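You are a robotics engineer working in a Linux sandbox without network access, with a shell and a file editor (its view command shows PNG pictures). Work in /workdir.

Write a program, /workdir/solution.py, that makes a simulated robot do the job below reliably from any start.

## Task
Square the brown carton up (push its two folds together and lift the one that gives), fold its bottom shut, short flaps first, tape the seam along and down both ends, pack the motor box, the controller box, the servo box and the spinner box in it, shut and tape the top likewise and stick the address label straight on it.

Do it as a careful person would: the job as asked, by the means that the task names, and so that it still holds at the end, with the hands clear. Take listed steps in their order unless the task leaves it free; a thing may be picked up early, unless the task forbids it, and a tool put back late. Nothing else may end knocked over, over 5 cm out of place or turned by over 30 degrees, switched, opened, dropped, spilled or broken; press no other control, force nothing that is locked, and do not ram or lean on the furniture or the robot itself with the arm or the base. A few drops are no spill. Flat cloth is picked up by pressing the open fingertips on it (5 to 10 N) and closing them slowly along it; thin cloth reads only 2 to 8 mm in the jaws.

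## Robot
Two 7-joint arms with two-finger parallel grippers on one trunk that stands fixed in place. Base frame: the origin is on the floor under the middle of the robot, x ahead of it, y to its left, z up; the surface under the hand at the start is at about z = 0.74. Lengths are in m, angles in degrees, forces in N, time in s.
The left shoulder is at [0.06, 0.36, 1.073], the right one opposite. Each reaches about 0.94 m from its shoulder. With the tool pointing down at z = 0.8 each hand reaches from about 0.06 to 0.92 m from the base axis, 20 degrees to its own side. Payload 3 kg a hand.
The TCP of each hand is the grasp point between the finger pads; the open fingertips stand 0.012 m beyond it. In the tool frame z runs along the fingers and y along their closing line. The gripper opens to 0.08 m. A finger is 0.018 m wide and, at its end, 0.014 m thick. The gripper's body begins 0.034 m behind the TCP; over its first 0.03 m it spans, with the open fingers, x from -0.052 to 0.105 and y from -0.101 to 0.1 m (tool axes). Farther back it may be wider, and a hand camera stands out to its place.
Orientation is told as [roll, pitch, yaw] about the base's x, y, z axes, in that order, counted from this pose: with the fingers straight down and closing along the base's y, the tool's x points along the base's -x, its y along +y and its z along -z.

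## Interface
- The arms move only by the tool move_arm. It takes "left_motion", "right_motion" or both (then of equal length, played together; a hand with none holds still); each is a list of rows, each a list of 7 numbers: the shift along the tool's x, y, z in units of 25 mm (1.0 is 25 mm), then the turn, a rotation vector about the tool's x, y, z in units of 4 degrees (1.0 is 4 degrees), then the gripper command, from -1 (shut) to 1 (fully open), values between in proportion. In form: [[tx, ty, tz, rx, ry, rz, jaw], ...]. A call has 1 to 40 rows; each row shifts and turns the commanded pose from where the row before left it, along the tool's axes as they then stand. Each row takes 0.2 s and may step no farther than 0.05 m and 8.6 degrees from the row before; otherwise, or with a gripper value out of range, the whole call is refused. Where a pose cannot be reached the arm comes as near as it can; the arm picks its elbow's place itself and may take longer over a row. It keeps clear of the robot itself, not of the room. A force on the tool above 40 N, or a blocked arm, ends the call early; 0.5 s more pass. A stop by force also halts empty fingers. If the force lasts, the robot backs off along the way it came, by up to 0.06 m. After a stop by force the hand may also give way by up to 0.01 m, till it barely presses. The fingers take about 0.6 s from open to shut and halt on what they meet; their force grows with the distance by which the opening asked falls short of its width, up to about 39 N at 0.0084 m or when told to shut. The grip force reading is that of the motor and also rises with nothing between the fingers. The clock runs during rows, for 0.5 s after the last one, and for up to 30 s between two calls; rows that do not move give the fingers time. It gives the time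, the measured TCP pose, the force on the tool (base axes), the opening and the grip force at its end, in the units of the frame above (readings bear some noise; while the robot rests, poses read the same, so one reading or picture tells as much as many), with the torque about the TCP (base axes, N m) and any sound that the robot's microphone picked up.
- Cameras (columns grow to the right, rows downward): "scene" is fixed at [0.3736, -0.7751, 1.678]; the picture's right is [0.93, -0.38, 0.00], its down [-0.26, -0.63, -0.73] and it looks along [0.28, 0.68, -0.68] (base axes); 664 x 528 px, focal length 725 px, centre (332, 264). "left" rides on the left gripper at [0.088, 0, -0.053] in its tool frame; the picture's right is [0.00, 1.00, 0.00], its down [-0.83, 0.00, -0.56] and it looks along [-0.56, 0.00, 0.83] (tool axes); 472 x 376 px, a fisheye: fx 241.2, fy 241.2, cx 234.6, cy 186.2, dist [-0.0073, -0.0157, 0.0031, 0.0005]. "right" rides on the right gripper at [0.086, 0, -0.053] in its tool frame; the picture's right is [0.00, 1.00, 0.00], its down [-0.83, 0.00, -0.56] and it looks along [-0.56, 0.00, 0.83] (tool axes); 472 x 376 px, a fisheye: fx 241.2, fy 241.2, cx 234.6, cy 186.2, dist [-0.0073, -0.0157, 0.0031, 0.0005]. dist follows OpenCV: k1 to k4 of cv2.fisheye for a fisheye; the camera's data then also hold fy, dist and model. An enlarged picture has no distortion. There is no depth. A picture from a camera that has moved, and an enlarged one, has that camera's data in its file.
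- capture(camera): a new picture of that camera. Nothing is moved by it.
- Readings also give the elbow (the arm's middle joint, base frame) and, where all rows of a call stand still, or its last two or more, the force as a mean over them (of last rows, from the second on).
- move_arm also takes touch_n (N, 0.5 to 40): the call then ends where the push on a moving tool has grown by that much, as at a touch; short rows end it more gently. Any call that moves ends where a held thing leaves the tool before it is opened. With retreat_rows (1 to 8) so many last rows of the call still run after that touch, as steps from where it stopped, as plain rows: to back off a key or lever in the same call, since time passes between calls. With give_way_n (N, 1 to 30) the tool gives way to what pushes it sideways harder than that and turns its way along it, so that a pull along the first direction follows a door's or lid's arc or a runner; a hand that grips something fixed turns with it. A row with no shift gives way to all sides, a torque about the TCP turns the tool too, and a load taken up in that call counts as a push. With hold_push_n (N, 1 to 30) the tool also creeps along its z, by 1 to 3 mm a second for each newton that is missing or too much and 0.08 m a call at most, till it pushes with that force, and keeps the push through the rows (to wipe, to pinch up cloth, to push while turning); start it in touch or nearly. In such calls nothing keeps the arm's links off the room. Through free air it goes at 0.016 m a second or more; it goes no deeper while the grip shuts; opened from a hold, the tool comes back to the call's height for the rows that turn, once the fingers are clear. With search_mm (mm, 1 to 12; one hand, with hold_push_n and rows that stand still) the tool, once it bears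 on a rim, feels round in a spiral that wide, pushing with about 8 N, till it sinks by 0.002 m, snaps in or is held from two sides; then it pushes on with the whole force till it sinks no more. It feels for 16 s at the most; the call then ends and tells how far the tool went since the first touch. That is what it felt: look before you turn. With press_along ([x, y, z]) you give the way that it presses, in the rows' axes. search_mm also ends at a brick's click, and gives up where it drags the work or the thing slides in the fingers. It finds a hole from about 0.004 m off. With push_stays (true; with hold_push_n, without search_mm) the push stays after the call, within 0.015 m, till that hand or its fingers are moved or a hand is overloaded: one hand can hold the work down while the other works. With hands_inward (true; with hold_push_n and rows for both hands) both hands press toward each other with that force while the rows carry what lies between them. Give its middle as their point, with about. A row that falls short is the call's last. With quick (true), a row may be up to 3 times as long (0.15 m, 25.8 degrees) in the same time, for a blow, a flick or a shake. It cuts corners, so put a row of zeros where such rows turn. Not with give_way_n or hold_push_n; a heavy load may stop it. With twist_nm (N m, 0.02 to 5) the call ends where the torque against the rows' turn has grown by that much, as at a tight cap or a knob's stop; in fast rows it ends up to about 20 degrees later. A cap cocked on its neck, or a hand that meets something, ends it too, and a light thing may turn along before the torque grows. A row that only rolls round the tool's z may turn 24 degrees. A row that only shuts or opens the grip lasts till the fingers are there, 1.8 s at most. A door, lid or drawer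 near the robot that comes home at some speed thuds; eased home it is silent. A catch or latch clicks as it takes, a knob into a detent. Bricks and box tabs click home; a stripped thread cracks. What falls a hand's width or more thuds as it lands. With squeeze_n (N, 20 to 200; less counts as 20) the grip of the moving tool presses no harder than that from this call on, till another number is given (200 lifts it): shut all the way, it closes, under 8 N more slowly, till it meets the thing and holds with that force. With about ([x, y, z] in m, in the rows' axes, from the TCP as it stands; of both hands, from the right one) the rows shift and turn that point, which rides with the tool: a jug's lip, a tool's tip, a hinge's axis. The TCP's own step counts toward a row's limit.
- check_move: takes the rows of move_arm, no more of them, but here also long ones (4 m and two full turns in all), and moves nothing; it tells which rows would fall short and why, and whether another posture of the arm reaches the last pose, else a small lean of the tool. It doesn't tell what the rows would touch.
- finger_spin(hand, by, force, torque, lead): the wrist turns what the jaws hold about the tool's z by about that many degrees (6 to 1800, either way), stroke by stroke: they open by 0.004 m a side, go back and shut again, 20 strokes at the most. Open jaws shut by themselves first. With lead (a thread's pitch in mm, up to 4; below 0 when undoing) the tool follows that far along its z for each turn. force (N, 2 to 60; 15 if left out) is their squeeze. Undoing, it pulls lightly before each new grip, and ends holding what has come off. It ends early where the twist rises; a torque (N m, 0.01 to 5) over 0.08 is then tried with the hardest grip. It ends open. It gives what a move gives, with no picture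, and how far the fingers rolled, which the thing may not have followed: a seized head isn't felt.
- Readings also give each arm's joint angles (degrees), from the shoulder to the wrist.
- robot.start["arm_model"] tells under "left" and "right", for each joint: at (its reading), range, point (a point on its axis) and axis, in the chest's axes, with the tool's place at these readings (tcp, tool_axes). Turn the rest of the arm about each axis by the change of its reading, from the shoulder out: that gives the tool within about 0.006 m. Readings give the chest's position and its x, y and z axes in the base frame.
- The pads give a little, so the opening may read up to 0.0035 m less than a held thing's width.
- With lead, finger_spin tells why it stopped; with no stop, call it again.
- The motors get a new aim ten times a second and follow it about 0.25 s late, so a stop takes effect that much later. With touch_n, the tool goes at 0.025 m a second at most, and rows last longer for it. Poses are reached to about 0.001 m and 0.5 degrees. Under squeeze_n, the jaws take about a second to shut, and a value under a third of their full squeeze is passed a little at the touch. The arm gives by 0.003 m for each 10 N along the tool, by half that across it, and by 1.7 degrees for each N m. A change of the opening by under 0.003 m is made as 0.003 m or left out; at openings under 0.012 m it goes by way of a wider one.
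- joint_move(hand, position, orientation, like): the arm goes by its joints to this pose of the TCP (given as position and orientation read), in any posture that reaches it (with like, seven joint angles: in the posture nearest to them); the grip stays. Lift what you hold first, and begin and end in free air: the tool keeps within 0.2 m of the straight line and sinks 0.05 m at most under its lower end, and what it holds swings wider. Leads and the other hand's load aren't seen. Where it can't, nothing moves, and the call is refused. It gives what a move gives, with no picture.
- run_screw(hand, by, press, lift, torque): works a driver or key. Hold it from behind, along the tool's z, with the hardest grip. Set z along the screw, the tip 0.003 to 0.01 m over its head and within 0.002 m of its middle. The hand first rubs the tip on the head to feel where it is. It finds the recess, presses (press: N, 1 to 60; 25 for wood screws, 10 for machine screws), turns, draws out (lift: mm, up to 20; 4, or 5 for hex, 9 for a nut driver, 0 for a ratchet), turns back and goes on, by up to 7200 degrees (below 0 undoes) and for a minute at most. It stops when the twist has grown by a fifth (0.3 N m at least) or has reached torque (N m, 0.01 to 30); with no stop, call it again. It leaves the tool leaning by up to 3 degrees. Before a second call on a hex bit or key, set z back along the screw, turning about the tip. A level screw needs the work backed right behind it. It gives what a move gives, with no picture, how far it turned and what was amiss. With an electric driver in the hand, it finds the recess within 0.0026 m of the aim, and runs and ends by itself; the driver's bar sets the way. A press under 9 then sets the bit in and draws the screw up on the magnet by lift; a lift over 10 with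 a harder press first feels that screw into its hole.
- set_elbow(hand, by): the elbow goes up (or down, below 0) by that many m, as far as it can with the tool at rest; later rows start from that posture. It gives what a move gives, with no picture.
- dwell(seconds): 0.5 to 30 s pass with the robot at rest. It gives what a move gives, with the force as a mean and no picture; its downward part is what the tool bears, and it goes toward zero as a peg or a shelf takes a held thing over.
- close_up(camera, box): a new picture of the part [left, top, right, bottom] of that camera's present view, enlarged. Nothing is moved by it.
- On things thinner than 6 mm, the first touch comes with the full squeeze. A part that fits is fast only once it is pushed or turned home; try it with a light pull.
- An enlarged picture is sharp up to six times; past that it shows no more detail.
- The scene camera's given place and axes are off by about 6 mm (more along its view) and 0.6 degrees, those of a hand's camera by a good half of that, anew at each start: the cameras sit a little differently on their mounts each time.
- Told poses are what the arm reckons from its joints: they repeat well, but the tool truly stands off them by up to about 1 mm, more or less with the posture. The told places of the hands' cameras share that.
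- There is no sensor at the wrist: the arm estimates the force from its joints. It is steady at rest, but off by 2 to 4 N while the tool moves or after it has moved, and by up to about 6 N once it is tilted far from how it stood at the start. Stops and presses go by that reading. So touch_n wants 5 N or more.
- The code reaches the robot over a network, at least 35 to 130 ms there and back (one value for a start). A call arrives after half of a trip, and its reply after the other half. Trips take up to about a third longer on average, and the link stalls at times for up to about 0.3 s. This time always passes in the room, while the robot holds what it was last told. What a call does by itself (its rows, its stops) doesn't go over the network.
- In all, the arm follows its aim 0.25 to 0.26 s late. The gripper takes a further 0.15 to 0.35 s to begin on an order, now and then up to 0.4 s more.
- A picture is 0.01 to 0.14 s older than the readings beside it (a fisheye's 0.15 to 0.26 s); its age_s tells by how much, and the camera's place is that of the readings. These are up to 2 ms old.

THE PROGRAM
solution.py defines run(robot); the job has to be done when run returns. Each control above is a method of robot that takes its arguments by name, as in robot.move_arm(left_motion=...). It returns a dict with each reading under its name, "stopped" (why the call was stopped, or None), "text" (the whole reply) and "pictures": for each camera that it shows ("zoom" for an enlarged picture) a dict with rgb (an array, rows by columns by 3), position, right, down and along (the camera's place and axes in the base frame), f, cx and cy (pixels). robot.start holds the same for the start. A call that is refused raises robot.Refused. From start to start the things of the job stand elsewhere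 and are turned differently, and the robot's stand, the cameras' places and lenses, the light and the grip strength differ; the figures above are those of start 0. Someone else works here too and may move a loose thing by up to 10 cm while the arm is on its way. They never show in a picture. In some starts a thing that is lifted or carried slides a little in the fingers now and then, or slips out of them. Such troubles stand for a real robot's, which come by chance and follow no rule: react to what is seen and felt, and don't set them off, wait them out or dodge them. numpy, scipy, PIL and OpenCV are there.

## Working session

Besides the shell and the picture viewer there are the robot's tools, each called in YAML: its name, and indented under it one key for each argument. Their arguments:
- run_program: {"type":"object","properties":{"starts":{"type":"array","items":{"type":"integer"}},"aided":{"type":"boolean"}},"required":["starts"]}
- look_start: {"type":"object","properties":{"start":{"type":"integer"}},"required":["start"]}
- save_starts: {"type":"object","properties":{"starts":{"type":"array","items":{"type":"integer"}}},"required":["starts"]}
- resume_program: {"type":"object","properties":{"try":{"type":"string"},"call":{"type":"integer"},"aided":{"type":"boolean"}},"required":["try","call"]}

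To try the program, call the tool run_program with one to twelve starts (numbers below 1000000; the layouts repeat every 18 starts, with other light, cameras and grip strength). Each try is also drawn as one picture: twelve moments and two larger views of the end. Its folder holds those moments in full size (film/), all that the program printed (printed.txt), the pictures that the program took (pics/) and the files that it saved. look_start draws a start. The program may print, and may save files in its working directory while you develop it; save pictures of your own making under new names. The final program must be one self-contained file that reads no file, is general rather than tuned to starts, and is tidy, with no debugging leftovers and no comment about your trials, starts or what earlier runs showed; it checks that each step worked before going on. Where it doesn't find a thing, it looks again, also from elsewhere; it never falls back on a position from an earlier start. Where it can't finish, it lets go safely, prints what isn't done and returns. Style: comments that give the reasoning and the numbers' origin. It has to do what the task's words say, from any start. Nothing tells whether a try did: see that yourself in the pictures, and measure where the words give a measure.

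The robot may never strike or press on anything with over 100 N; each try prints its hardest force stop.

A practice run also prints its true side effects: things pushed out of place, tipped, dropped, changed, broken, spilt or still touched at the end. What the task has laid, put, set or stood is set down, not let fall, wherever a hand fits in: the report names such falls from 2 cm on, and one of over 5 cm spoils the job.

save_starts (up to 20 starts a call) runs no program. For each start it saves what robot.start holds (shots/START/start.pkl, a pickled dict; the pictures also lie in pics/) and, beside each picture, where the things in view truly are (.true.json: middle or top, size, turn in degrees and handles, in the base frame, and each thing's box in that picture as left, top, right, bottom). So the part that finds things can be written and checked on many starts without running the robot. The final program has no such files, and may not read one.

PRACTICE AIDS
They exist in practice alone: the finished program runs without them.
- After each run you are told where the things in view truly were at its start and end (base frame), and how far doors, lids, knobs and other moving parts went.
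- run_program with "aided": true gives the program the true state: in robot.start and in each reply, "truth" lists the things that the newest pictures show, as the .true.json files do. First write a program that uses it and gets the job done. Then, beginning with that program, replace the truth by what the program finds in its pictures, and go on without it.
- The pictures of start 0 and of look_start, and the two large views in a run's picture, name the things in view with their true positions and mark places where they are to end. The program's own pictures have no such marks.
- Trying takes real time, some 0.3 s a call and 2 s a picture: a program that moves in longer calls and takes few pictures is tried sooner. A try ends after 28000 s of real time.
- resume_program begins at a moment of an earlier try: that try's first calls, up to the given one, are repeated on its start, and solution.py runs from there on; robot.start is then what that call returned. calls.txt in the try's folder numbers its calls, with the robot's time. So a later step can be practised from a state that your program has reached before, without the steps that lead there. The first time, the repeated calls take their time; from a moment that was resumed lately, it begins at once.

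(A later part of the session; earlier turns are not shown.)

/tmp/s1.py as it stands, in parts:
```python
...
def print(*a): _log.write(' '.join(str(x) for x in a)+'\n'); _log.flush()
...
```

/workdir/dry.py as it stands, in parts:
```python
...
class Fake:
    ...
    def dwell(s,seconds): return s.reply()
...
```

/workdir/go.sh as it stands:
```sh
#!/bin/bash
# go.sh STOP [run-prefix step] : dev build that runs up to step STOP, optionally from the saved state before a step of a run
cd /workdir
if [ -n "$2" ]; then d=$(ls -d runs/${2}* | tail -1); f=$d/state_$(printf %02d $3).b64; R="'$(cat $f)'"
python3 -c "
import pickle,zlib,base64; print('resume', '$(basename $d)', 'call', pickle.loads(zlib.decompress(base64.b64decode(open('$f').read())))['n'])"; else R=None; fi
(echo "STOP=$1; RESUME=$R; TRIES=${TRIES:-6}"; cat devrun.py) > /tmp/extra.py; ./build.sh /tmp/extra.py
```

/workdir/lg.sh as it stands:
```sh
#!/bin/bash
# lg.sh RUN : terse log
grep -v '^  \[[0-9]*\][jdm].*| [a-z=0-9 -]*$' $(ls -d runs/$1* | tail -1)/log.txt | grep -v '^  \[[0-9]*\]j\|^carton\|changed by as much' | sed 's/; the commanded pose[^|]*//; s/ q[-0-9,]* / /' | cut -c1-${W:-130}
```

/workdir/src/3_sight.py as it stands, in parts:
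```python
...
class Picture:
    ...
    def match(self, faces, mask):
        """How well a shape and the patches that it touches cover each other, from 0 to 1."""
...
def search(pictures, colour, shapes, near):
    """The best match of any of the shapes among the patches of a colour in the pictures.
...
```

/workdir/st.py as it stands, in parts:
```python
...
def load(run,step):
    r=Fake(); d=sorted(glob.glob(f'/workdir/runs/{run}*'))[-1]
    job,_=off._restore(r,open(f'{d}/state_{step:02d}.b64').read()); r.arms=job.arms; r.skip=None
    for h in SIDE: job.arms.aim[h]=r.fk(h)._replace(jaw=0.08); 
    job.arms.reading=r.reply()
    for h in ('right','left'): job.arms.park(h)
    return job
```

```bash
cd /workdir && cat mid.py devrun.py && sed -n 1,249p src/3_sight.py | grep -v '^\s*$' | head -190
```

```text
#!/usr/bin/env python3
"""mid.py RUN STEP CALL STOP 'python lines' : dev build that resumes in the middle of a step, with nothing held."""
import sys,subprocess
run,step,call,stop=sys.argv[1:5]; code=sys.argv[5] if len(sys.argv)>5 else 'pass'
subprocess.run(['./go.sh',stop,run,step])
s=open('solution.py').read()
s=s.replace("    dev_start(robot); t0=_time.time()\n","    DEV.n=%s\n    for h in SIDE: job.arms.aim[h]=job.arms.pose(h)\n    %s\n    dev_start(robot); t0=_time.time()\n"%(call,code))
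open('solution.py','w').write(s)
# dev driver: STOP = index of the last step to run; RESUME = pickled state (base64) or None
DEFAULTS={'job.homes':{},'eyes.match':1.0,'job.site':vec(0.59,-0.01,-3),'job.planned':[],'job.tried':0,'eyes.gun':'lying','eyes.doubted':np.zeros(3),'job.label':None,'job.meant':None,'job.held':{},'job.label_side':None,'eyes.views':[]}
def _state(job,i):
    a,e=job.arms,job.eyes
    d=dict(i=i,n=DEV.n,known=DEV.known,job={k:v for k,v in job.__dict__.items() if k not in('arms','eyes')},
           arms={k:v for k,v in a.__dict__.items() if k not in('robot','reading')},
           eyes={k:v for k,v in e.__dict__.items() if k not in('arms','first','views')},
           first={h:({k:v for k,v in p.data.items() if k!='rgb'},p.tool) for h,p in e.first.items()})
    def plain(o):
        if isinstance(o,tuple) and hasattr(o,'_fields'): return ('__nt__',type(o).__name__,[plain(x) for x in o])
        if isinstance(o,dict): return {k:plain(v) for k,v in o.items()}
        if isinstance(o,(list,tuple)): return type(o)(plain(x) for x in o)
        return o
    import zlib
    open(f'state_{i:02d}.b64','w').write(base64.b64encode(zlib.compress(pickle.dumps(plain(d)))).decode())
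def _restore(robot,text):
    import zlib
    def rich(o):
        if isinstance(o,tuple) and len(o)==3 and isinstance(o[0],str) and o[0]=='__nt__': return globals()[o[1]](*[rich(x) for x in o[2]])
        if isinstance(o,dict): return {k:rich(v) for k,v in o.items()}
        if isinstance(o,(list,tuple)): return type(o)(rich(x) for x in o)
        return o
    d=rich(pickle.loads(zlib.decompress(base64.b64decode(text))))
    job=Job.__new__(Job); a=job.arms=Arms.__new__(Arms); e=job.eyes=Eyes.__new__(Eyes)
    for k,v in globals().get('DEFAULTS',{}).items(): setattr({'job':job,'arms':a,'eyes':e}[k.split('.')[0]],k.split('.')[1],v)
    job.__dict__.update(d['job']); a.__dict__.update(d['arms']); e.__dict__.update(d['eyes'])
    a.robot=robot; a.reading=robot.start; e.arms=a
    e.first={h:Picture({**data,'rgb':np.zeros((376,472,3))},tool,np.zeros(6),np.ones(3)) for h,(data,tool) in d['first'].items()}
    DEV.n=d['n']; DEV.known=d['known']
    if job.carton: e.enter_carton(job.carton)
    return job,d['i']
def run(robot):
    global ATTEMPTS; ATTEMPTS=TRIES
    job,first=_restore(robot,RESUME) if RESUME else (Job(robot),0)
    dev_start(robot); t0=_time.time()
    for i,(what,step) in enumerate(job.steps()):
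        if i<first: continue
        _state(job,i)
        if i>STOP: break
        DEV.tag=what; print(f'== {i} {what} (after call {DEV.n}, t={job.arms.reading["time_s"]}, real {_time.time()-t0:.0f})')
        try: job.attempt(step) if hasattr(job,'attempt') else step()
        except Exception as t:
            print('FAILED',repr(t),'' if isinstance(t,Trouble) else traceback.format_exc()[-900:])
            if hasattr(job,'let_go'): job.let_go()
            break
        if i==0:
            pickle.dump(DEV.known,open('known0.pkl','wb')); print('wall',round(job.arms.room['left wall'].centre[1]-0.1,3))
            for h in SIDE: print('mount',h,job.eyes.mount[h]*[1e3,1e3,1e3,1,1,1])
    pickle.dump(DEV.known,open('known.pkl','wb'))
    print('END',DEV.n,job.arms.reading['time_s'],f'real {_time.time()-t0:.0f}')
# ======================================================================================
# Sight: things are found by their colour and measured by fitting their outline
# ======================================================================================
# Hue range and least saturation of each colour, with the grey table balanced to white.
# The ranges lie round the things' hues: card 32, tape 26, boxes 49, 149, 217 and 3.
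COLOURS = {'card': (15, 41, 0.22), 'yellow': (41, 70, 0.4), 'green': (100, 185, 0.08),
           'blue': (195, 240, 0.22), 'red': (-25, 13, 0.3), 'slate': (190, 250, 0.07)}
GLOSSY = ('yellow', 'green', 'blue', 'red')
# Where a hand camera sits and how it is turned (tool frame), from the robot's description.
CAMERA_AT = vec(0.087, 0, -0.053)
CAMERA_AXES = frame(vec(-0.56, 0, 0.83), Y)
RIM = 48   # points round each face of a shape
def sample(image, uv):
    """An image's values at points (..., 2) between its pixels."""
    points = np.asarray(uv, np.float32)
    grid = points.reshape(-1, points.shape[-2], 2)
    values = cv2.remap(np.asarray(image, np.float32), grid, None, cv2.INTER_LINEAR,
                       borderMode=cv2.BORDER_REPLICATE)
    return values.reshape(points.shape[:-1])
def signed_distance(mask):
    """Pixels from a mask's outline, negative inside."""
    inside = cv2.distanceTransform(mask.astype(np.uint8), cv2.DIST_L2, 0)
    outside = cv2.distanceTransform((~mask).astype(np.uint8), cv2.DIST_L2, 0)
    return np.where(mask, 0.5 - inside, outside - 0.5).clip(-200, 200)
def outlines(mask):
    return cv2.findContours(mask.astype(np.uint8), cv2.RETR_EXTERNAL, cv2.CHAIN_APPROX_NONE)[0]
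def table_colour(rgb):
    """What a camera makes of the lit grey table: the brighter half of all that is not coloured."""
    pixels = np.asarray(rgb, float)[10:240, 60:410].reshape(-1, 3)   # without fingers and black rim
    white = np.ones(3)
    # A colour cast spreads grey's channels by up to 0.2 of their mean; card's differ by 0.4 or more.
    for spread in (0.3, 0.15):
        balanced = pixels / white
        grey = pixels[np.ptp(balanced, axis=1) < spread * balanced.mean(1)]
        white = np.median(grey[grey.mean(1) >= np.median(grey.mean(1))], 0)
    return white
class Picture:
    """A hand camera's picture, with the camera's corrected place and the picture's colours."""
    def __init__(self, data, tool, mount, white):
        self.data, self.tool = data, tool
        # mount is the camera's error on the hand: a shift and a turn, in the tool frame.
        swing = Rotation.from_rotvec(tool.R @ mount[3:], degrees=True).as_matrix()
        self.position = data['position'] + tool.R @ mount[:3]
        self.axes = swing @ np.column_stack([data['right'], data['down'], data['along']])
        self.f, self.centre = data['f'], vec(data['cx'], data['cy'])
        self.lens = None
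        if data.get('model') == 'fisheye':
            angles = np.linspace(0, 1.5, 300)
            self.lens = angles, angles * np.polyval([*data['dist'][::-1], 1], angles ** 2)
        rgb = cv2.GaussianBlur(np.asarray(data['rgb'], np.float32), (0, 0), 0.8) / white
        self.shape = rgb.shape[:2]
        self.value = rgb.mean(-1)
        # The 0.08 keeps the grain of dark pixels from counting as colour.
        warm = (rgb[..., 0] - rgb[..., 1:].mean(-1)) / (self.value + 0.08)
        green = cos(30) * (rgb[..., 1] - rgb[..., 2]) / (self.value + 0.08)
        self.hue = (np.degrees(np.arctan2(green, warm)) + 60) % 360 - 60
        self.saturation = np.hypot(warm, green)
        # Rays that cross the fingers' plane outside the jaws, or the gripper's body, show
        # the hand itself; those over 58 degrees off the axis show the lens's black rim.
        rays = self.rays(np.dstack(np.mgrid[:self.shape[0], :self.shape[1]][::-1]))
        local, eye = rays @ tool.R, (self.position - tool.p) @ tool.R
        _, y, z = np.moveaxis(eye + local * (eye[0] / np.maximum(-local[..., :1], 1e-6)), -1, 0)
        self.seen = ~(((z < TIP + 0.008) & (np.abs(y) > tool.jaw / 2 - 0.006)) | (z < -0.028))
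        self.seen &= local @ CAMERA_AXES[:, 2] > cos(58)
        self.seen[[0, -1]] = self.seen[:, [0, -1]] = False
    def project(self, points):
        local = (points - self.position) @ self.axes
        if self.lens is None:
            return self.centre + self.f * local[..., :2] / np.maximum(local[..., 2:], 0.01)
        off = np.linalg.norm(local[..., :2], axis=-1, keepdims=True) + 1e-9
        radius = np.interp(np.arctan2(off, local[..., 2:]), *self.lens)
        return self.centre + self.f * radius * local[..., :2] / off
    def rays(self, uv):
        flat = (uv - self.centre) / self.f
        off = np.linalg.norm(flat, axis=-1, keepdims=True) + 1e-9
        angle = np.arctan(off) if self.lens is None else np.interp(off, *self.lens[::-1])
        return np.concatenate([flat / off * np.sin(angle), np.cos(angle)], -1) @ self.axes.T
    def on_level(self, uv, z):
        """Where the rays through these pixels come down to height z."""
        rays = self.rays(uv)
        return self.position + rays * (z - self.position[2]) / np.minimum(rays[..., 2:], -0.01)
    def coloured(self, colour):
        low, high, least = COLOURS[colour]
        saturation = self.saturation * ((self.hue > low) & (self.hue < high) & self.seen)
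        if colour in GLOSSY:
            # The lamps' glare adds white: at 1.1 times the table's brightness it leaves the hue,
            # but less than half the saturation.
            saturation = saturation * ((self.value / 0.7) ** 2).clip(1, 2.5)
        # Edges are blurred: they lie where the colour has fallen to about 0.4 of that beside them.
        beside = cv2.dilate(saturation.astype(np.float32), np.ones((9, 9)))
        return (saturation > 0.4 * beside) & (beside > least)
    def mask(self, colour, distance):
        """The patches of a colour (or of given pixels), with print and stripes filled in."""
        pixels = self.coloured(colour) if isinstance(colour, str) else colour
        size = int(0.011 * self.f / distance) | 1
        mask = cv2.medianBlur(pixels.astype(np.uint8), 3)
        mask = cv2.morphologyEx(mask, cv2.MORPH_CLOSE,
                                cv2.getStructuringElement(cv2.MORPH_ELLIPSE, (size, size)))
        return cv2.drawContours(mask, outlines(mask), -1, 1, -1) > 0
    def draw(self, faces):
        """The mask that a shape (faces, points, 3) would leave."""
        mask = np.zeros(self.shape, np.uint8)
        for face in (self.project(faces).clip(-2000, 2000) * 16).round().astype(np.int32):
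            cv2.fillPoly(mask, [face], 1, shift=4)
        return mask > 0
    def cover(self, faces, mask):
        """The share of a shape that lies on a mask."""
        drawn = self.draw(faces)
        return np.count_nonzero(drawn & mask) / max(np.count_nonzero(drawn), 1)
    def match(self, faces, mask):
        """How well a shape and the patches that it touches cover each other, from 0 to 1."""
        drawn = self.draw(faces)
        count, patches = cv2.connectedComponents(mask.astype(np.uint8))
        touched = np.bincount(patches[drawn], minlength=count) > 0
        touched[0] = False
        # What cannot be seen counts half against it.
        either = ((touched[patches] | drawn) & self.seen).sum() + (drawn & ~self.seen).sum() / 2
        return (drawn & mask & self.seen).sum() / max(either, 1)
    def agreement(self, faces, mask):
        """The share of a shape's outline that lies within 3 mm of the mask's, from 0 to 1.
        Unlike match, it suffers little when something of the same colour shows behind."""
        distance = np.linalg.norm(faces.mean((0, 1)) - self.position)
        found = outlines(self.mask(self.draw(faces), distance))
        if not found:
            return 0.0
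        u, v = np.vstack(found)[:, 0].T
        seen = cv2.erode(self.seen.astype(np.uint8), np.ones((5, 5)))[v, u] > 0
        near = np.abs(signed_distance(mask)[v, u]) < 1 + 0.003 * self.f / distance
        return (near & seen).sum() / (seen.sum() + (~seen).sum() / 2)
def outline_at(mask):
    """A function that gives, at pixels uv, the distance from a mask's outline and its slope."""
    field = cv2.GaussianBlur(signed_distance(mask), (0, 0), 0.7)
    down, across = np.gradient(cv2.GaussianBlur(field, (0, 0), 1.5))
    return lambda uv: (sample(field, uv), np.stack([sample(across, uv), sample(down, uv)], -1))
def fit(guess, spread, views, slack=0.016):
    """Adjust parameters till each shape's outline lies on that of its mask.
    views holds (picture, mask, function from parameters to faces); spread says how far each
    parameter may be off. Points farther than slack from the mask's outline count less, and
    slack shrinks to 2 mm, so that hidden or merged parts end up with no say."""
    guess, spread = np.array(guess, float), np.array(spread, float)
    found = [outline_at(mask) for _, mask, _ in views]
    x = guess.copy()
    for scale in np.maximum(slack * 0.75 ** np.arange(14), 0.002):
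        rows, misses = [np.eye(len(x))], [(x - guess) / spread]
        for (picture, _, shape), observed in zip(views, found):
            faces = shape(x)
            uv = picture.project(faces)
            depth, outward = outline_at(picture.draw(faces))(uv)
            miss, slope = observed(uv)
            # Points count that are on the shape's outline, in view, and face as the mask's edge.
            seen = sample(cv2.erode(picture.seen.astype(np.uint8), np.ones((5, 5))), uv) > 0.99
            use = (depth > -1.5) & seen & ((outward * slope).sum(-1) > 0.2)
            if not use.any():
                continue
            metres = np.linalg.norm(faces[use] - picture.position, axis=1) / picture.f
            miss = miss[use] * metres
            moved = np.array([picture.project(shape(x + d)[use]) - uv[use]
                              for d in np.diag(spread) / 1000]) * 1000
            # A mask may be a little too fat or thin all round; that must not shift the fit.
            if scale < 0.004:
                miss -= np.clip(np.median(miss), -0.001, 0.001)
            weight = 1 / (1 + (miss / scale) ** 2) / (2 * scale)
            rows.append((moved * slope[use]).sum(-1).T * (metres * weight)[:, None])
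            misses.append(miss * weight)
        x -= spread * np.linalg.lstsq(np.vstack(rows), np.concatenate(misses), rcond=None)[0]
    return x
# ---- shapes, as arrays (faces, points round each face, 3) ----
def quads(corners):
    """Faces from their corners (faces, 4, 3). Points keep off the corners, which blur."""
    corners = np.asarray(corners, float)
    t = np.linspace(0.02, 0.98, RIM // 4)[:, None]
    sides = corners[:, :, None] * (1 - t) + np.roll(corners, -1, 1)[:, :, None] * t
    return sides.reshape(-1, RIM, 3)
CORNERS = ((-1, -1), (1, -1), (1, 1), (-1, 1))
UNIT_CUBE = quads([np.roll([[a, b, end] for a, b in CORNERS], axis, 1)
                   for axis in range(3) for end in (-1, 1)])
def cuboid(block):
    return block.centre + (UNIT_CUBE * block.half) @ block.R.T
def disc(centre, radius):
    angles = np.linspace(0, 360, RIM, endpoint=False)
    return (centre + radius * np.column_stack([cos(angles), sin(angles), 0 * angles]))[None]
def search(pictures, colour, shapes, near):
    """The best match of any of the shapes among the patches of a colour in the pictures.
    Each shape is given about its middle; near = (point, radius) limits where it may be.
    Returns (match, index of the shape, place), with match 0 where there is nothing."""
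    best = (0.0, None, None)
    for picture in pictures:
        mask = picture.mask(colour, picture.position[2] - TABLE)
        tries = []
        for outline in outlines(mask):
```

```bash
cd /workdir && cp solution.py /tmp/sol_dev.py && cat > solution.py <<'E'
import pickle
def run(robot):
    r=robot.dwell(seconds=0.5)
    c=robot.capture(camera='right')
    pickle.dump(dict(r={k:v for k,v in r.items() if k!='pictures'},c=c),open('g.pkl','wb'))
E
grep -c . runs/096_start43/calls.txt; sed -n '273p;277p;283p' runs/096_start43/calls.txt | cut -c1-100
```

```text
1010
273 434.5 s move_arm
277 443.1 s joint_move
283 453.2 s move_arm
```

resume_program:
  try: "096_start43"
  call: 282
  aided: true

```text
start 43: the program ran to its end; ended at 452 s after 2 calls; force stops 0; side effects: parcel back bottom is still touched; parcel front bottom is still touched; parcel gun is still touched; picture: runs/097_start43/film.png
truly, at the start (base frame, m): motor box middle [0.69, 0.205, 0.759], turned -90.0 degrees; brown carton inside top [0.62, 0.046, 0.818], turned -170.0 degrees; controller box middle [0.503, 0.197, 0.752], turned -101.0 degrees; servo box middle [0.79, 0.185, 0.755], turned -85.0 degrees; spinner box middle [0.775, 0.322, 0.76], turned 117.0 degrees; address label middle [0.881, 0.314, 0.815], turned -71.0 degrees; brown carton back top flap middle [0.496, -0.107, 0.751], turned to 0.0 degrees (shut 90.0, open 0.0); brown carton right top flap middle [0.46, -0.109, 0.744], turned to -0.0 degrees (shut 90.0, open 0.0); brown carton back wall middle [0.48, -0.022, 0.751], turned to 178.0 degrees (shut 90.0, open 0.0); brown carton right wall middle [0.445, -0.028, 0.744], turned to 2.0 degrees (shut 90.0, open 0.0); brown carton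 front top flap middle [0.643, -0.08, 0.742], turned to 0.0 degrees (shut 90.0, open 0.0); brown carton left top flap middle [0.677, -0.07, 0.748], turned to 0.0 degrees (shut 90.0, open 0.0); brown carton back bottom flap middle [0.465, 0.063, 0.751], turned to 0.0 degrees (shut 90.0, open 0.0); brown carton left wall middle [0.662, 0.011, 0.748], turned to 2.0 degrees (shut 90.0, open 0.0); brown carton right bottom flap middle [0.431, 0.053, 0.744], turned to -0.0 degrees (shut 90.0, open 0.0); brown carton front bottom flap middle [0.612, 0.09, 0.742], turned to 0.0 degrees (shut 90.0, open 0.0)
truly, at the end (base frame, m): brown carton middle [0.604, -0.084, 0.864], turned -3.0 degrees; motor box middle [0.649, 0.251, 0.759], turned -89.0 degrees; brown carton inside top [0.607, -0.007, 0.906], turned -3.0 degrees; controller box middle [0.498, 0.215, 0.752], turned -101.0 degrees; servo box middle [0.79, 0.185, 0.755], turned -85.0 degrees; spinner box middle [0.775, 0.322, 0.76], turned 117.0 degrees; address label middle [0.881, 0.314, 0.815], turned -71.0 degrees; brown carton left bottom flap middle [0.536, -0.005, 0.902], turned to 100.0 degrees (shut 90.0, open 0.0); red tape gun middle [0.807, -0.021, 1.158], turned -12.0 degrees; brown carton left wall middle [0.499, -0.002, 0.864], turned to 87.7 degrees (shut 90.0, open 0.0); brown carton front bottom flap middle [0.606, -0.046, 0.913], turned to 89.0 degrees (shut 90.0, open 0.0); brown carton back bottom flap middle [0.615, 0.031, 0.913], turned to 89.2 degrees (shut 90.0, open 0.0); brown carton back wall middle [0.617, 0.069, 0.864], turned to 92.3 degrees (shut 90.0, open 0.0); brown carton right bottom flap middle [0.685, -0.009, 0.901], turned to 100.5 degrees (shut 90.0, open 0.0); brown carton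 left top flap middle [0.499, -0.002, 0.781], turned to 0.0 degrees (shut 90.0, open 0.0); brown carton front top flap middle [0.604, -0.084, 0.778], turned to 0.3 degrees (shut 90.0, open 0.0)
truly, parts that move: brown carton back top flap turns from 90 (shut) to 0 (open) degrees: 0 at the start, 0 to 1.3 on the way, 1 at the end; brown carton right top flap turns from 90 (shut) to 0 (open) degrees: -0 at the start, -0 to -0 on the way, 0 at the end; brown carton back wall turns from 90 (shut) to 0 (open) degrees: 178 at the start, 45 to 178 on the way, 92.3 at the end; brown carton right wall turns from 90 (shut) to 0 (open) degrees: 2 at the start, 2 to 135 on the way, 88.2 at the end; brown carton front top flap turns from 90 (shut) to 0 (open) degrees: 0 at the start, -0.7 to 0.3 on the way, 0.3 at the end; brown carton left top flap turns from 90 (shut) to 0 (open) degrees: 0 at the start, 0 to 0 on the way, 0 at the end; brown carton back bottom flap turns from 90 (shut) to 0 (open) degrees: 0 at the start, 0 to 90.7 on the way, 89.2 at the end; brown carton left wall turns from 90 (shut) to 0 (open) degrees: 2 at the start, 2 to 135 on the way, 87.7 at the end
```

resume_program:
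  try: "096_start43"
  call: 298
  aided: true

```text
start 43: the program ran to its end; ended at 475 s after 2 calls; force stops 0; side effects: parcel back bottom is still touched; parcel front bottom is still touched; parcel gun is still touched; picture: runs/098_start43/film.png
truly, at the start (base frame, m): motor box middle [0.69, 0.205, 0.759], turned -90.0 degrees; brown carton inside top [0.62, 0.046, 0.818], turned -170.0 degrees; controller box middle [0.503, 0.197, 0.752], turned -101.0 degrees; servo box middle [0.79, 0.185, 0.755], turned -85.0 degrees; spinner box middle [0.775, 0.322, 0.76], turned 117.0 degrees; address label middle [0.881, 0.314, 0.815], turned -71.0 degrees; brown carton back top flap middle [0.496, -0.107, 0.751], turned to 0.0 degrees (shut 90.0, open 0.0); brown carton right top flap middle [0.46, -0.109, 0.744], turned to -0.0 degrees (shut 90.0, open 0.0); brown carton back wall middle [0.48, -0.022, 0.751], turned to 178.0 degrees (shut 90.0, open 0.0); brown carton right wall middle [0.445, -0.028, 0.744], turned to 2.0 degrees (shut 90.0, open 0.0); brown carton front top flap middle [0.643, -0.08, 0.742], turned to 0.0 degrees (shut 90.0, open 0.0); brown carton left top flap middle [0.677, -0.07, 0.748], turned to 0.0 degrees (shut 90.0, open 0.0); brown carton back bottom flap middle [0.465, 0.063, 0.751], turned to 0.0 degrees (shut 90.0, open 0.0); brown carton left wall middle [0.662, 0.011, 0.748], turned to 2.0 degrees (shut 90.0, open 0.0); brown carton right bottom flap middle [0.431, 0.053, 0.744], turned to -0.0 degrees (shut 90.0, open 0.0); brown carton front bottom flap middle [0.612, 0.09, 0.742], turned to 0.0 degrees (shut 90.0, open 0.0)
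truly, at the end (base frame, m): brown carton middle [0.603, -0.083, 0.864], turned -2.0 degrees; motor box middle [0.649, 0.251, 0.759], turned -89.0 degrees; brown carton inside top [0.606, -0.006, 0.906], turned -2.0 degrees; controller box middle [0.498, 0.215, 0.752], turned -101.0 degrees; spinner box middle [0.775, 0.322, 0.76], turned 117.0 degrees; address label middle [0.881, 0.314, 0.815], turned -71.0 degrees; brown carton left bottom flap middle [0.535, -0.005, 0.902], turned to 100.0 degrees (shut 90.0, open 0.0); red tape gun middle [0.791, -0.019, 1.17], turned 179.0 degrees; brown carton left wall middle [0.497, -0.002, 0.864], turned to 87.4 degrees (shut 90.0, open 0.0); brown carton front bottom flap middle [0.604, -0.045, 0.912], turned to 90.5 degrees (shut 90.0, open 0.0); brown carton back bottom flap middle [0.614, 0.032, 0.912], turned to 90.6 degrees (shut 90.0, open 0.0); brown carton back wall middle [0.615, 0.07, 0.864], turned to 92.6 degrees (shut 90.0, open 0.0); brown carton left top flap middle [0.497, -0.002, 0.782], turned to 0.0 degrees (shut 90.0, open 0.0); brown carton right bottom flap middle [0.683, -0.008, 0.901], turned to 100.5 degrees (shut 90.0, open 0.0); brown carton front top flap middle [0.603, -0.083, 0.778], turned to 0.3 degrees (shut 90.0, open 0.0); brown carton right wall middle [0.721, -0.011, 0.864], turned to 87.4 degrees (shut 90.0, open 0.0)
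truly, parts that move: brown carton back top flap turns from 90 (shut) to 0 (open) degrees: 0 at the start, 0 to 0 on the way, 0 at the end; brown carton right top flap turns from 90 (shut) to 0 (open) degrees: -0 at the start, -0 to -0 on the way, -0 at the end; brown carton back wall turns from 90 (shut) to 0 (open) degrees: 178 at the start, 92.3 to 178 on the way, 92.6 at the end; brown carton right wall turns from 90 (shut) to 0 (open) degrees: 2 at the start, 2 to 87.7 on the way, 87.4 at the end; brown carton front top flap turns from 90 (shut) to 0 (open) degrees: 0 at the start, 0 to 0.5 on the way, 0.3 at the end; brown carton left top flap turns from 90 (shut) to 0 (open) degrees: 0 at the start, 0 to 0 on the way, 0 at the end; brown carton back bottom flap turns from 90 (shut) to 0 (open) degrees: 0 at the start, 0 to 90.6 on the way, 90.6 at the end; brown carton left wall turns from 90 (shut) to 0 (open) degrees: 2 at the start, 2 to 87.7 on the way, 87.4 at the end
```

resume_program:
  try: "096_start43"
  call: 365
  aided: true

```text
start 43: the program ran to its end; ended at 575 s after 2 calls; force stops 1, the hardest at 50 N; side effects: parcel back bottom is still touched; parcel front bottom is still touched; picture: runs/099_start43/film.png
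truly, at the start (base frame, m): motor box middle [0.69, 0.205, 0.759], turned -90.0 degrees; brown carton inside top [0.62, 0.046, 0.818], turned -170.0 degrees; controller box middle [0.503, 0.197, 0.752], turned -101.0 degrees; servo box middle [0.79, 0.185, 0.755], turned -85.0 degrees; spinner box middle [0.775, 0.322, 0.76], turned 117.0 degrees; address label middle [0.881, 0.314, 0.815], turned -71.0 degrees; brown carton back top flap middle [0.496, -0.107, 0.751], turned to 0.0 degrees (shut 90.0, open 0.0); brown carton right top flap middle [0.46, -0.109, 0.744], turned to -0.0 degrees (shut 90.0, open 0.0); brown carton back wall middle [0.48, -0.022, 0.751], turned to 178.0 degrees (shut 90.0, open 0.0); brown carton right wall middle [0.445, -0.028, 0.744], turned to 2.0 degrees (shut 90.0, open 0.0); brown carton front top flap middle [0.643, -0.08, 0.742], turned to 0.0 degrees (shut 90.0, open 0.0); brown carton left top flap middle [0.677, -0.07, 0.748], turned to 0.0 degrees (shut 90.0, open 0.0); brown carton back bottom flap middle [0.465, 0.063, 0.751], turned to 0.0 degrees (shut 90.0, open 0.0); brown carton left wall middle [0.662, 0.011, 0.748], turned to 2.0 degrees (shut 90.0, open 0.0); brown carton right bottom flap middle [0.431, 0.053, 0.744], turned to -0.0 degrees (shut 90.0, open 0.0); brown carton front bottom flap middle [0.612, 0.09, 0.742], turned to 0.0 degrees (shut 90.0, open 0.0)
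truly, at the end (base frame, m): brown carton middle [0.603, -0.083, 0.864], turned -2.0 degrees; motor box middle [0.649, 0.251, 0.759], turned -89.0 degrees; brown carton inside top [0.606, -0.006, 0.906], turned -2.0 degrees; controller box middle [0.498, 0.215, 0.752], turned -101.0 degrees; servo box middle [0.79, 0.185, 0.755], turned -85.0 degrees; spinner box middle [0.775, 0.322, 0.76], turned 117.0 degrees; address label middle [0.881, 0.314, 0.815], turned -71.0 degrees; brown carton left bottom flap middle [0.535, -0.005, 0.902], turned to 100.0 degrees (shut 90.0, open 0.0); brown carton left wall middle [0.497, -0.002, 0.864], turned to 87.4 degrees (shut 90.0, open 0.0); brown carton front bottom flap middle [0.604, -0.045, 0.912], turned to 90.4 degrees (shut 90.0, open 0.0); brown carton back bottom flap middle [0.614, 0.032, 0.912], turned to 90.6 degrees (shut 90.0, open 0.0); brown carton back wall middle [0.615, 0.07, 0.864], turned to 92.6 degrees (shut 90.0, open 0.0); brown carton left top flap middle [0.497, -0.002, 0.781], turned to 0.0 degrees (shut 90.0, open 0.0); brown carton right bottom flap middle [0.683, -0.008, 0.901], turned to 100.5 degrees (shut 90.0, open 0.0); brown carton front top flap middle [0.603, -0.083, 0.778], turned to 0.8 degrees (shut 90.0, open 0.0); brown carton right wall middle [0.721, -0.011, 0.864], turned to 87.4 degrees (shut 90.0, open 0.0)
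truly, parts that move: brown carton back top flap turns from 90 (shut) to 0 (open) degrees: 0 at the start, 0 to 0 on the way, 0 at the end; brown carton right top flap turns from 90 (shut) to 0 (open) degrees: -0 at the start, -0 to -0 on the way, 0 at the end; brown carton back wall turns from 90 (shut) to 0 (open) degrees: 178 at the start, 92.6 to 178 on the way, 92.6 at the end; brown carton right wall turns from 90 (shut) to 0 (open) degrees: 2 at the start, 2 to 87.4 on the way, 87.4 at the end; brown carton front top flap turns from 90 (shut) to 0 (open) degrees: 0 at the start, 0 to 0.8 on the way, 0.8 at the end; brown carton left top flap turns from 90 (shut) to 0 (open) degrees: 0 at the start, 0 to 0 on the way, 0 at the end; brown carton back bottom flap turns from 90 (shut) to 0 (open) degrees: 0 at the start, 0 to 90.6 on the way, 90.6 at the end; brown carton left wall turns from 90 (shut) to 0 (open) degrees: 2 at the start, 2 to 87.4 on the way, 87.4 at the end
```

resume_program:
  try: "096_start43"
  call: 981
  aided: true

```text
start 43: the program ran to its end; ended at 1550 s after 2 calls; force stops 4, the hardest at 49 N; side effects: parcel back top is still touched; parcel front top is still touched; parcel gun is still touched; picture: runs/100_start43/film.png
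truly, at the start (base frame, m): motor box middle [0.69, 0.205, 0.759], turned -90.0 degrees; brown carton inside top [0.62, 0.046, 0.818], turned -170.0 degrees; controller box middle [0.503, 0.197, 0.752], turned -101.0 degrees; servo box middle [0.79, 0.185, 0.755], turned -85.0 degrees; spinner box middle [0.775, 0.322, 0.76], turned 117.0 degrees; address label middle [0.881, 0.314, 0.815], turned -71.0 degrees; brown carton back top flap middle [0.496, -0.107, 0.751], turned to 0.0 degrees (shut 90.0, open 0.0); brown carton right top flap middle [0.46, -0.109, 0.744], turned to -0.0 degrees (shut 90.0, open 0.0); brown carton back wall middle [0.48, -0.022, 0.751], turned to 178.0 degrees (shut 90.0, open 0.0); brown carton right wall middle [0.445, -0.028, 0.744], turned to 2.0 degrees (shut 90.0, open 0.0); brown carton front top flap middle [0.643, -0.08, 0.742], turned to 0.0 degrees (shut 90.0, open 0.0); brown carton left top flap middle [0.677, -0.07, 0.748], turned to 0.0 degrees (shut 90.0, open 0.0); brown carton back bottom flap middle [0.465, 0.063, 0.751], turned to 0.0 degrees (shut 90.0, open 0.0); brown carton left wall middle [0.662, 0.011, 0.748], turned to 2.0 degrees (shut 90.0, open 0.0); brown carton right bottom flap middle [0.431, 0.053, 0.744], turned to -0.0 degrees (shut 90.0, open 0.0); brown carton front bottom flap middle [0.612, 0.09, 0.742], turned to 0.0 degrees (shut 90.0, open 0.0)
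truly, at the end (base frame, m): brown carton middle [0.607, -0.08, 0.79], turned 179.0 degrees; motor box middle [0.61, 0.025, 0.762], turned 177.0 degrees; controller box middle [0.607, 0.023, 0.793], turned 2.0 degrees; spinner box middle [0.606, -0.053, 0.793], turned -1.0 degrees; address label middle [0.881, 0.314, 0.815], turned -71.0 degrees; brown carton right top flap middle [0.531, 0.0, 0.829], turned to 98.0 degrees (shut 90.0, open 0.0); brown carton right wall middle [0.494, -0.001, 0.79], turned to 87.4 degrees (shut 90.0, open 0.0); brown carton back top flap middle [0.603, 0.036, 0.838], turned to 90.5 degrees (shut 90.0, open 0.0); red tape gun middle [0.683, 0.022, 1.165], turned -8.0 degrees; brown carton front top flap middle [0.608, -0.041, 0.838], turned to 90.4 degrees (shut 90.0, open 0.0); brown carton right bottom flap middle [0.531, 0.0, 0.75], turned to 97.1 degrees (shut 90.0, open 0.0); brown carton back wall middle [0.603, 0.074, 0.79], turned to 92.6 degrees (shut 90.0, open 0.0); brown carton back bottom flap middle [0.603, 0.036, 0.742], turned to 90.0 degrees (shut 90.0, open 0.0); brown carton front bottom flap middle [0.608, -0.041, 0.742], turned to 90.0 degrees (shut 90.0, open 0.0); brown carton left top flap middle [0.68, -0.005, 0.827], turned to 100.3 degrees (shut 90.0, open 0.0); brown carton left bottom flap middle [0.679, -0.005, 0.75], turned to 96.7 degrees (shut 90.0, open 0.0)
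truly, parts that move: brown carton back top flap turns from 90 (shut) to 0 (open) degrees: 0 at the start, 0 to 90.5 on the way, 90.5 at the end; brown carton right top flap turns from 90 (shut) to 0 (open) degrees: -0 at the start, -0 to 168.7 on the way, 98 at the end; brown carton back wall turns from 90 (shut) to 0 (open) degrees: 178 at the start, 92.5 to 178 on the way, 92.6 at the end; brown carton right wall turns from 90 (shut) to 0 (open) degrees: 2 at the start, 2 to 87.5 on the way, 87.4 at the end; brown carton front top flap turns from 90 (shut) to 0 (open) degrees: 0 at the start, -138.1 to 90.6 on the way, 90.4 at the end; brown carton left top flap turns from 90 (shut) to 0 (open) degrees: 0 at the start, 0 to 172 on the way, 100.3 at the end; brown carton back bottom flap turns from 90 (shut) to 0 (open) degrees: 0 at the start, 0 to 90.6 on the way, 90 at the end; brown carton left wall turns from 90 (shut) to 0 (open) degrees: 2 at the start, 2 to 87.4 on the way, 87.4 at the end
```

```bash
cd /workdir && python3 - <<'E'
import pickle,cv2,numpy as np
ims=[]
for r in ('097','098','099','100'):
    d=pickle.load(open(f'runs/{r}_start43/g.pkl','rb')); ims.append(d['c']['pictures']['right']['rgb'])
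    print(r,d['r']['right_position'],d['r']['right_gripper_width'])
cv2.imwrite('v/a.png',np.vstack([np.hstack(ims[:2]),np.hstack(ims[2:])])[...,::-1])
E
```

```text
097 [0.7891, -0.0161, 1.1944] 0.022
098 [0.7809, -0.0149, 1.2095] 0.022
099 [0.7336, -0.0074, 1.2299] 0.0
100 [0.7757, -0.0033, 1.1043] 0.001
```

View /workdir/v/a.png

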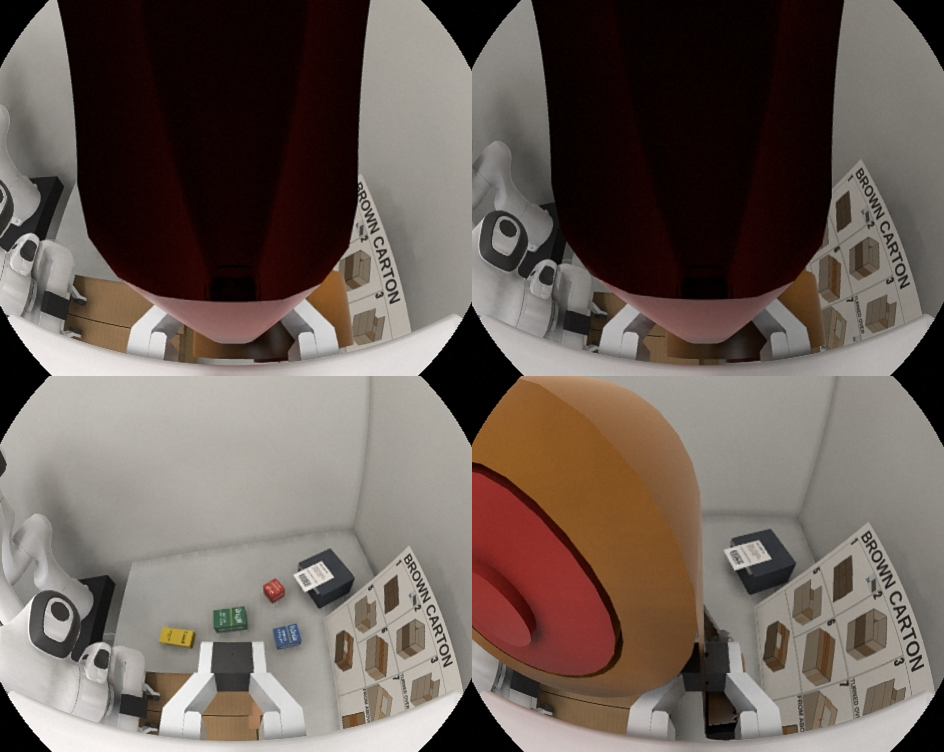

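```bash
cd /workdir && W=140 ./lg.sh 096_start50 | awk '/^== 6/,/^== 7/' | grep -v '^spot\|gun(\|^  \[' | head -30; W=140 ./lg.sh 096_start50 | awk '/^== 16/,/^== 99/' | grep -v '^spot\|gun(' | head -24; cat t8.py
```

```text
== 6 tape the bottom (after call 200, t=319.4, real 180)
[232]m R 757,-14,1096 F-3,-1,9 w22  heard: rip | fb=91
slid 0.0009000000000007891 [-2.9 -0.3 -0.3]
[236]m R 715,-10,1094 F-0,-1,8 w22  heard: rip | 
[244]m R 543,2,1094 F1,-0,3 w22  heard: rip, rip, rip | 
[250]m R 293,18,971 F-8,-1,1 w22  heard: rip | 
[251]m R 297,18,942 F-8,1,2 w23  heard: rip |  gun@r(-39,15,6)
wall 0.0007565992777945896 [-3.9  0.1  1.5]
[260]m R 305,16,1148 F-2,-0,-1 w23  heard: snap | 
untaped ['the far end']
Trouble: there is no tape on the far end.
untaped ['the far end']
[340]m R 758,-8,1098 F-2,1,3 w22  heard: rip | 
slid 0.0010333333333338857 [-2.6 -0.5  0.9]
[344]m R 715,-5,1095 F-0,1,8 w22  heard: rip | C=579,-77,864,y-3,t90
[351]m R 544,7,1093 F0,2,7 w22  heard: rip, rip, rip | 
[358]m R 292,21,968 F-7,1,1 w22  heard: rip | 
[359]m R 294,21,939 F-8,-0,3 w22  heard: rip |  gun@r(-39,16,6)
wall -0.0009736217790054779 [-2.3  0.7  0.8]
[368]m R 306,21,1148 F-2,-0,-1 w22  heard: snap | 
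untaped ['the far end']
Trouble: there is no tape on the far end.
untaped ['the far end']
[440]m R 728,-3,1087 F-0,-0,-1 w23  heard: rip | C=579,-74,864,y-3,t90 gun@r(-38,19,6)
[447]m R 758,-5,1097 F-0,-0,7 w22  heard: rip | 
slid 0.0012666666666671933 [-2.9  0.4  0.1]
[449]m R 715,-1,1095 F-0,-0,9 w22  heard: rip | 
[457]m R 542,11,1093 F-4,1,3 w22  heard: rip, rip, rip | 
[463]m R 295,25,939 F-8,-1,3 w22  heard: rip, rip | C=580,-74,864,y-3,t90
wall -0.00042853570777870377 [-2.3  0.3  0. ]
== 16 tape the top (after call 720, t=1143.7, real 618)
  [733]m R 706,-290,985 F-1,0,-2 w22  |  gun@r(-38,17,8)
  [741]m L 514,-7,867 F-3,0,5 w46  | kt=75 ft=76 rb=96 C=590,-90,790,y177,t90 motor(592,17,763,y177,t0) spinner(589,-63,794,y-93,t0)
[745]m R 731,-16,1013 F3,0,-1 w23  heard: rip |  gun@r(-38,20,7)
  [746]m R 761,-16,1038 F-3,-0,-0 w22  | C=589,-90,790,y177,t90 gun@r(-40,18,8)
  [751]m R 760,-16,1024 F-2,-1,4 w22  | kt=91 C=590,-90,790,y177,t90
[752]m R 761,-17,1024 F-2,-2,8 w22  heard: snap, rip | 
slid 0.002366666666667294 [-2.6 -0.4 -0.4]
[754]m R 719,-14,1023 F0,-0,7 w22  heard: rip | C=589,-90,790,y177,t90
[761]m R 546,-2,1021 F-2,-0,3 w22  heard: rip, rip, rip | 
  [762]m R 289,9,897 F-4,-0,1 w22  | ft=90 C=590,-90,790,y177,t90
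  [763]m R 290,9,897 F-3,0,1 w22  |  gun@r(-39,16,7)
[767]m R 295,9,897 F-8,1,1 w22  heard: rip | 
[768]m R 300,8,867 F-9,-0,1 w23  heard: rip, snap, rip | 
wall 0.0018579722101851374 [-4.  -0.2  1.1]
  [769]m R 294,9,867 F-1,-0,-1 w23  |  gun@r(-40,14,6)
[777]m R 307,8,1074 F-2,0,-2 w22  heard: snap |  gun@r(-40,16,8)
  [778]m L 598,134,955 F0,4,1 w80  | C=590,-86,790,y177,t90 motor(592,21,763,y177,t0) spinner(590,-59,793,y-93,t0)
  [787]m R 707,-289,766 F-1,0,1 w22  |  gun@r(-38,17,8)
untaped ['the far end']
Trouble: there is no tape on the far end.
untaped ['the far end']
  [842]m R 709,-290,986 F0,-0,-2 w22  |  gun@r(-37,17,7)
  [846]m L 516,-5,976 F-2,-0,0 w80 R 770,-14,1119 F-1,1,-1 w22  |  gun@r(-39,17,8)
from off import *
import sys
ims=[]
for run in sys.argv[1:]:
    S=shots(run)
    for tag in ('tape the bottom','tape the top'):
        s=[x for x in S if x['tag']==tag]
        if s: ims+=[cv2.resize(x['data']['rgb'][...,::-1],(400,320)) for x in s[-2:]]
sheet(ims,4,0.8)
```

```bash
cd /workdir && python3 t8.py 096_start50 096_start52 >/dev/null; W=140 ./lg.sh 096_start50 | awk '/^== 6/,/^== 7/' | grep -c Trouble; awk '/^== 6/,/^== 7/' runs/096_start50/log.txt | grep -A9 'L 51[0-9],.*,9[23][0-9] .*kb=\(89\|90\)' | cut -c1-130 | head -14; grep -n "^\[\(2[0-9][0-9]\)\].*rip" runs/096_start52/log.txt | head -3 | cut -c1-120
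```

```text
2
224:[223]m R 760,-52,1086 F5,3,-5 w23  heard: rip, rip | kb=90
231:[230]m R 790,-56,1096 F0,5,3 w22  heard: rip | kb=91
237:[235]m R 747,-49,1094 F1,4,9 w22  heard: rip | 
```

View /workdir/v/a.png

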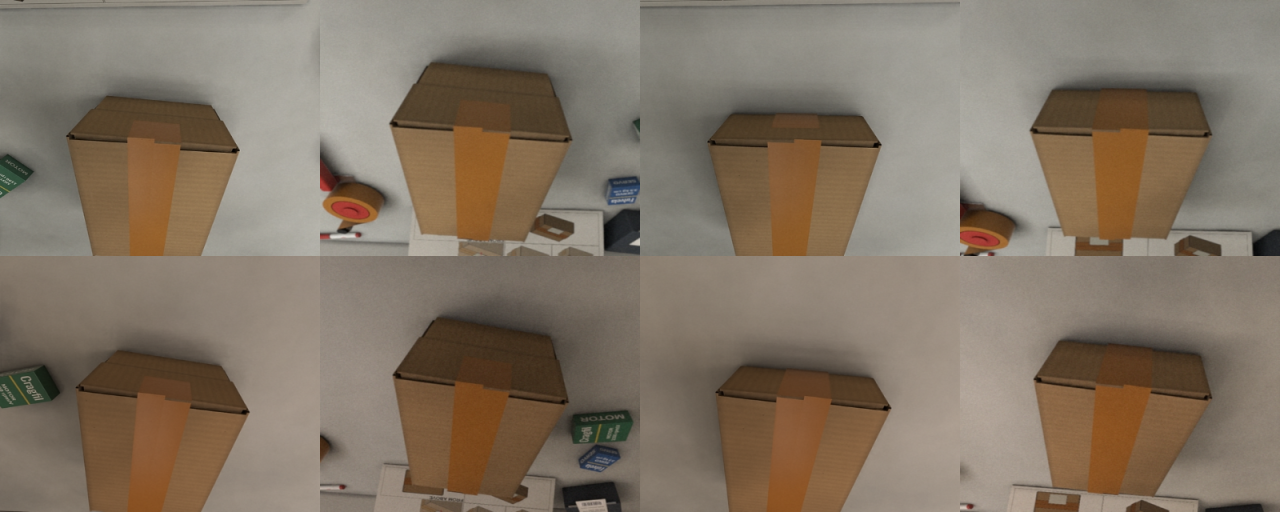

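```bash
cd /workdir && cat > t12.py <<'E'
import re,sys,glob
for f in sorted(sum([glob.glob(f'runs/{a}*/log.txt') for a in sys.argv[1:]],[])):
    L=open(f).read().split('\n'); out=[]; C=None
    for i,l in enumerate(L):
        m=re.match(r'\s*\[(\d+)\]m R (\d+),(-?\d+),(\d+) F(-?\d+),(-?\d+),(-?\d+) w(2\d)',l)
        p=re.match(r'\s*\[(\d+)\]m R (\d+),(-?\d+),(\d+) F(-?\d+),(-?\d+),(-?\d+) w(2\d)',L[i-1])
        if m and p and ']m L' in L[i-2] and 28<int(p[2])-int(m[2])<38:
            n=re.match(r'\s*\[(\d+)\]m R (\d+),(-?\d+),(\d+) F(-?\d+),',L[i+1])
            g=re.search(r'gun@r\((.*?)\)',l); c=re.search(r'C=(\d+)',l)
            out.append(f"{p[5]}>{m[5]}>{n[5] if n else '?'} r{l.count('rip')}{' w'+m[8] if m[8]!='22' else ''}")
    print(f[5:16],' | '.join(out))
E
python3 t12.py 090 096; grep -n "grasp_force" runs/096_start50/*.txt | head -2 | cut -c1-200; awk '/^== 16/,/^== 99/' runs/096_start50/log.txt | sed -n 17,26p | cut -c1-140
```

```text
090_start18 -1>3>-1 r2 w23 | -1>3>0 r2
090_start19 -1>4>-1 r1 w23 | 0>3>0 r2 w23
090_start20 -1>3>-3 r2 | -1>3>-3 r2
090_start21 -1>4>-2 r2 | -2>4>-3 r2
090_start22 -3>4>-4 r2 | -4>4>-3 r2
090_start23 1>4>-0 r2 | 1>4>2 r2
090_start24 1>6>0 r2
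090_start29 0>6>0 r2 | 1>5>-1 r2
090_start30 -4>2>-6 r2 | -5>1>-5 r2
090_start31 1>6>0 r2 | 2>6>1 r2
096_start41 0>4>1 r2 | 1>6>-0 r2
096_start42 -3>2>-3 r2 | -3>2>-3 r2
096_start43 2>2>4 r0 | 2>6>-0 r2 | 1>8>0 r0 | 1>5>1 r2
096_start44 -2>4>-3 r2 | -1>4>-2 r2
096_start45 -2>5>-1 r2 | -2>5>-2 r2
096_start46 -0>6>-0 r2 | -0>4>-1 r2
096_start50 -2>2>-3 r0 w23 | -3>1>-3 r0 w23 | -2>-0>-3 r1 w23 | -2>3>-3 r1 w23 | -2>1>-1 r1 w23 | -2>1>-2 r0 w23 | -2>2>-2 r1 w23 | -2>1>-3 r0 w23 | -3>2>-4 r1 w23
096_start51 -2>5>-1 r2 | -1>4>-2 r2
096_start52 -1>5>-1 r2 w23 | -0>3>-1 r2 w23
096_start53 0>4>-0 r2 | 0>6>-1 r2
  [737]j R 742,-144,1003 F-1,-1,-1 w22 q1,27,14,97,31,45,40  | 
  [738]j R 770,-18,1119 F-3,1,-2 w22 q-6,38,29,79,65,57,71  | 
  [739]m L 516,-6,976 F-2,1,-1 w80 R 769,-17,1121 F-3,-0,-1 w22  | 
  [740]m L 515,-7,916 F-4,1,1 w80  | 
  [741]m L 514,-7,867 F-3,0,5 w46  | kt=75 ft=76 rb=96 C=590,-90,790,y177,t90 motor(592,17,763,y177,t0) spinner(589,-63,794,y-93,t0)
  [742]d  | 
  [743]m L 515,-7,854 F-2,2,7 w44  | kt=90 ft=90
  [744]m R 764,-16,975 F-2,0,1 w22  | 
[745]m R 731,-16,1013 F3,0,-1 w23  heard: rip |  gun@r(-38,20,7)
  [746]m R 761,-16,1038 F-3,-0,-0 w22  | C=589,-90,790,y177,t90 gun@r(-40,18,8)
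```

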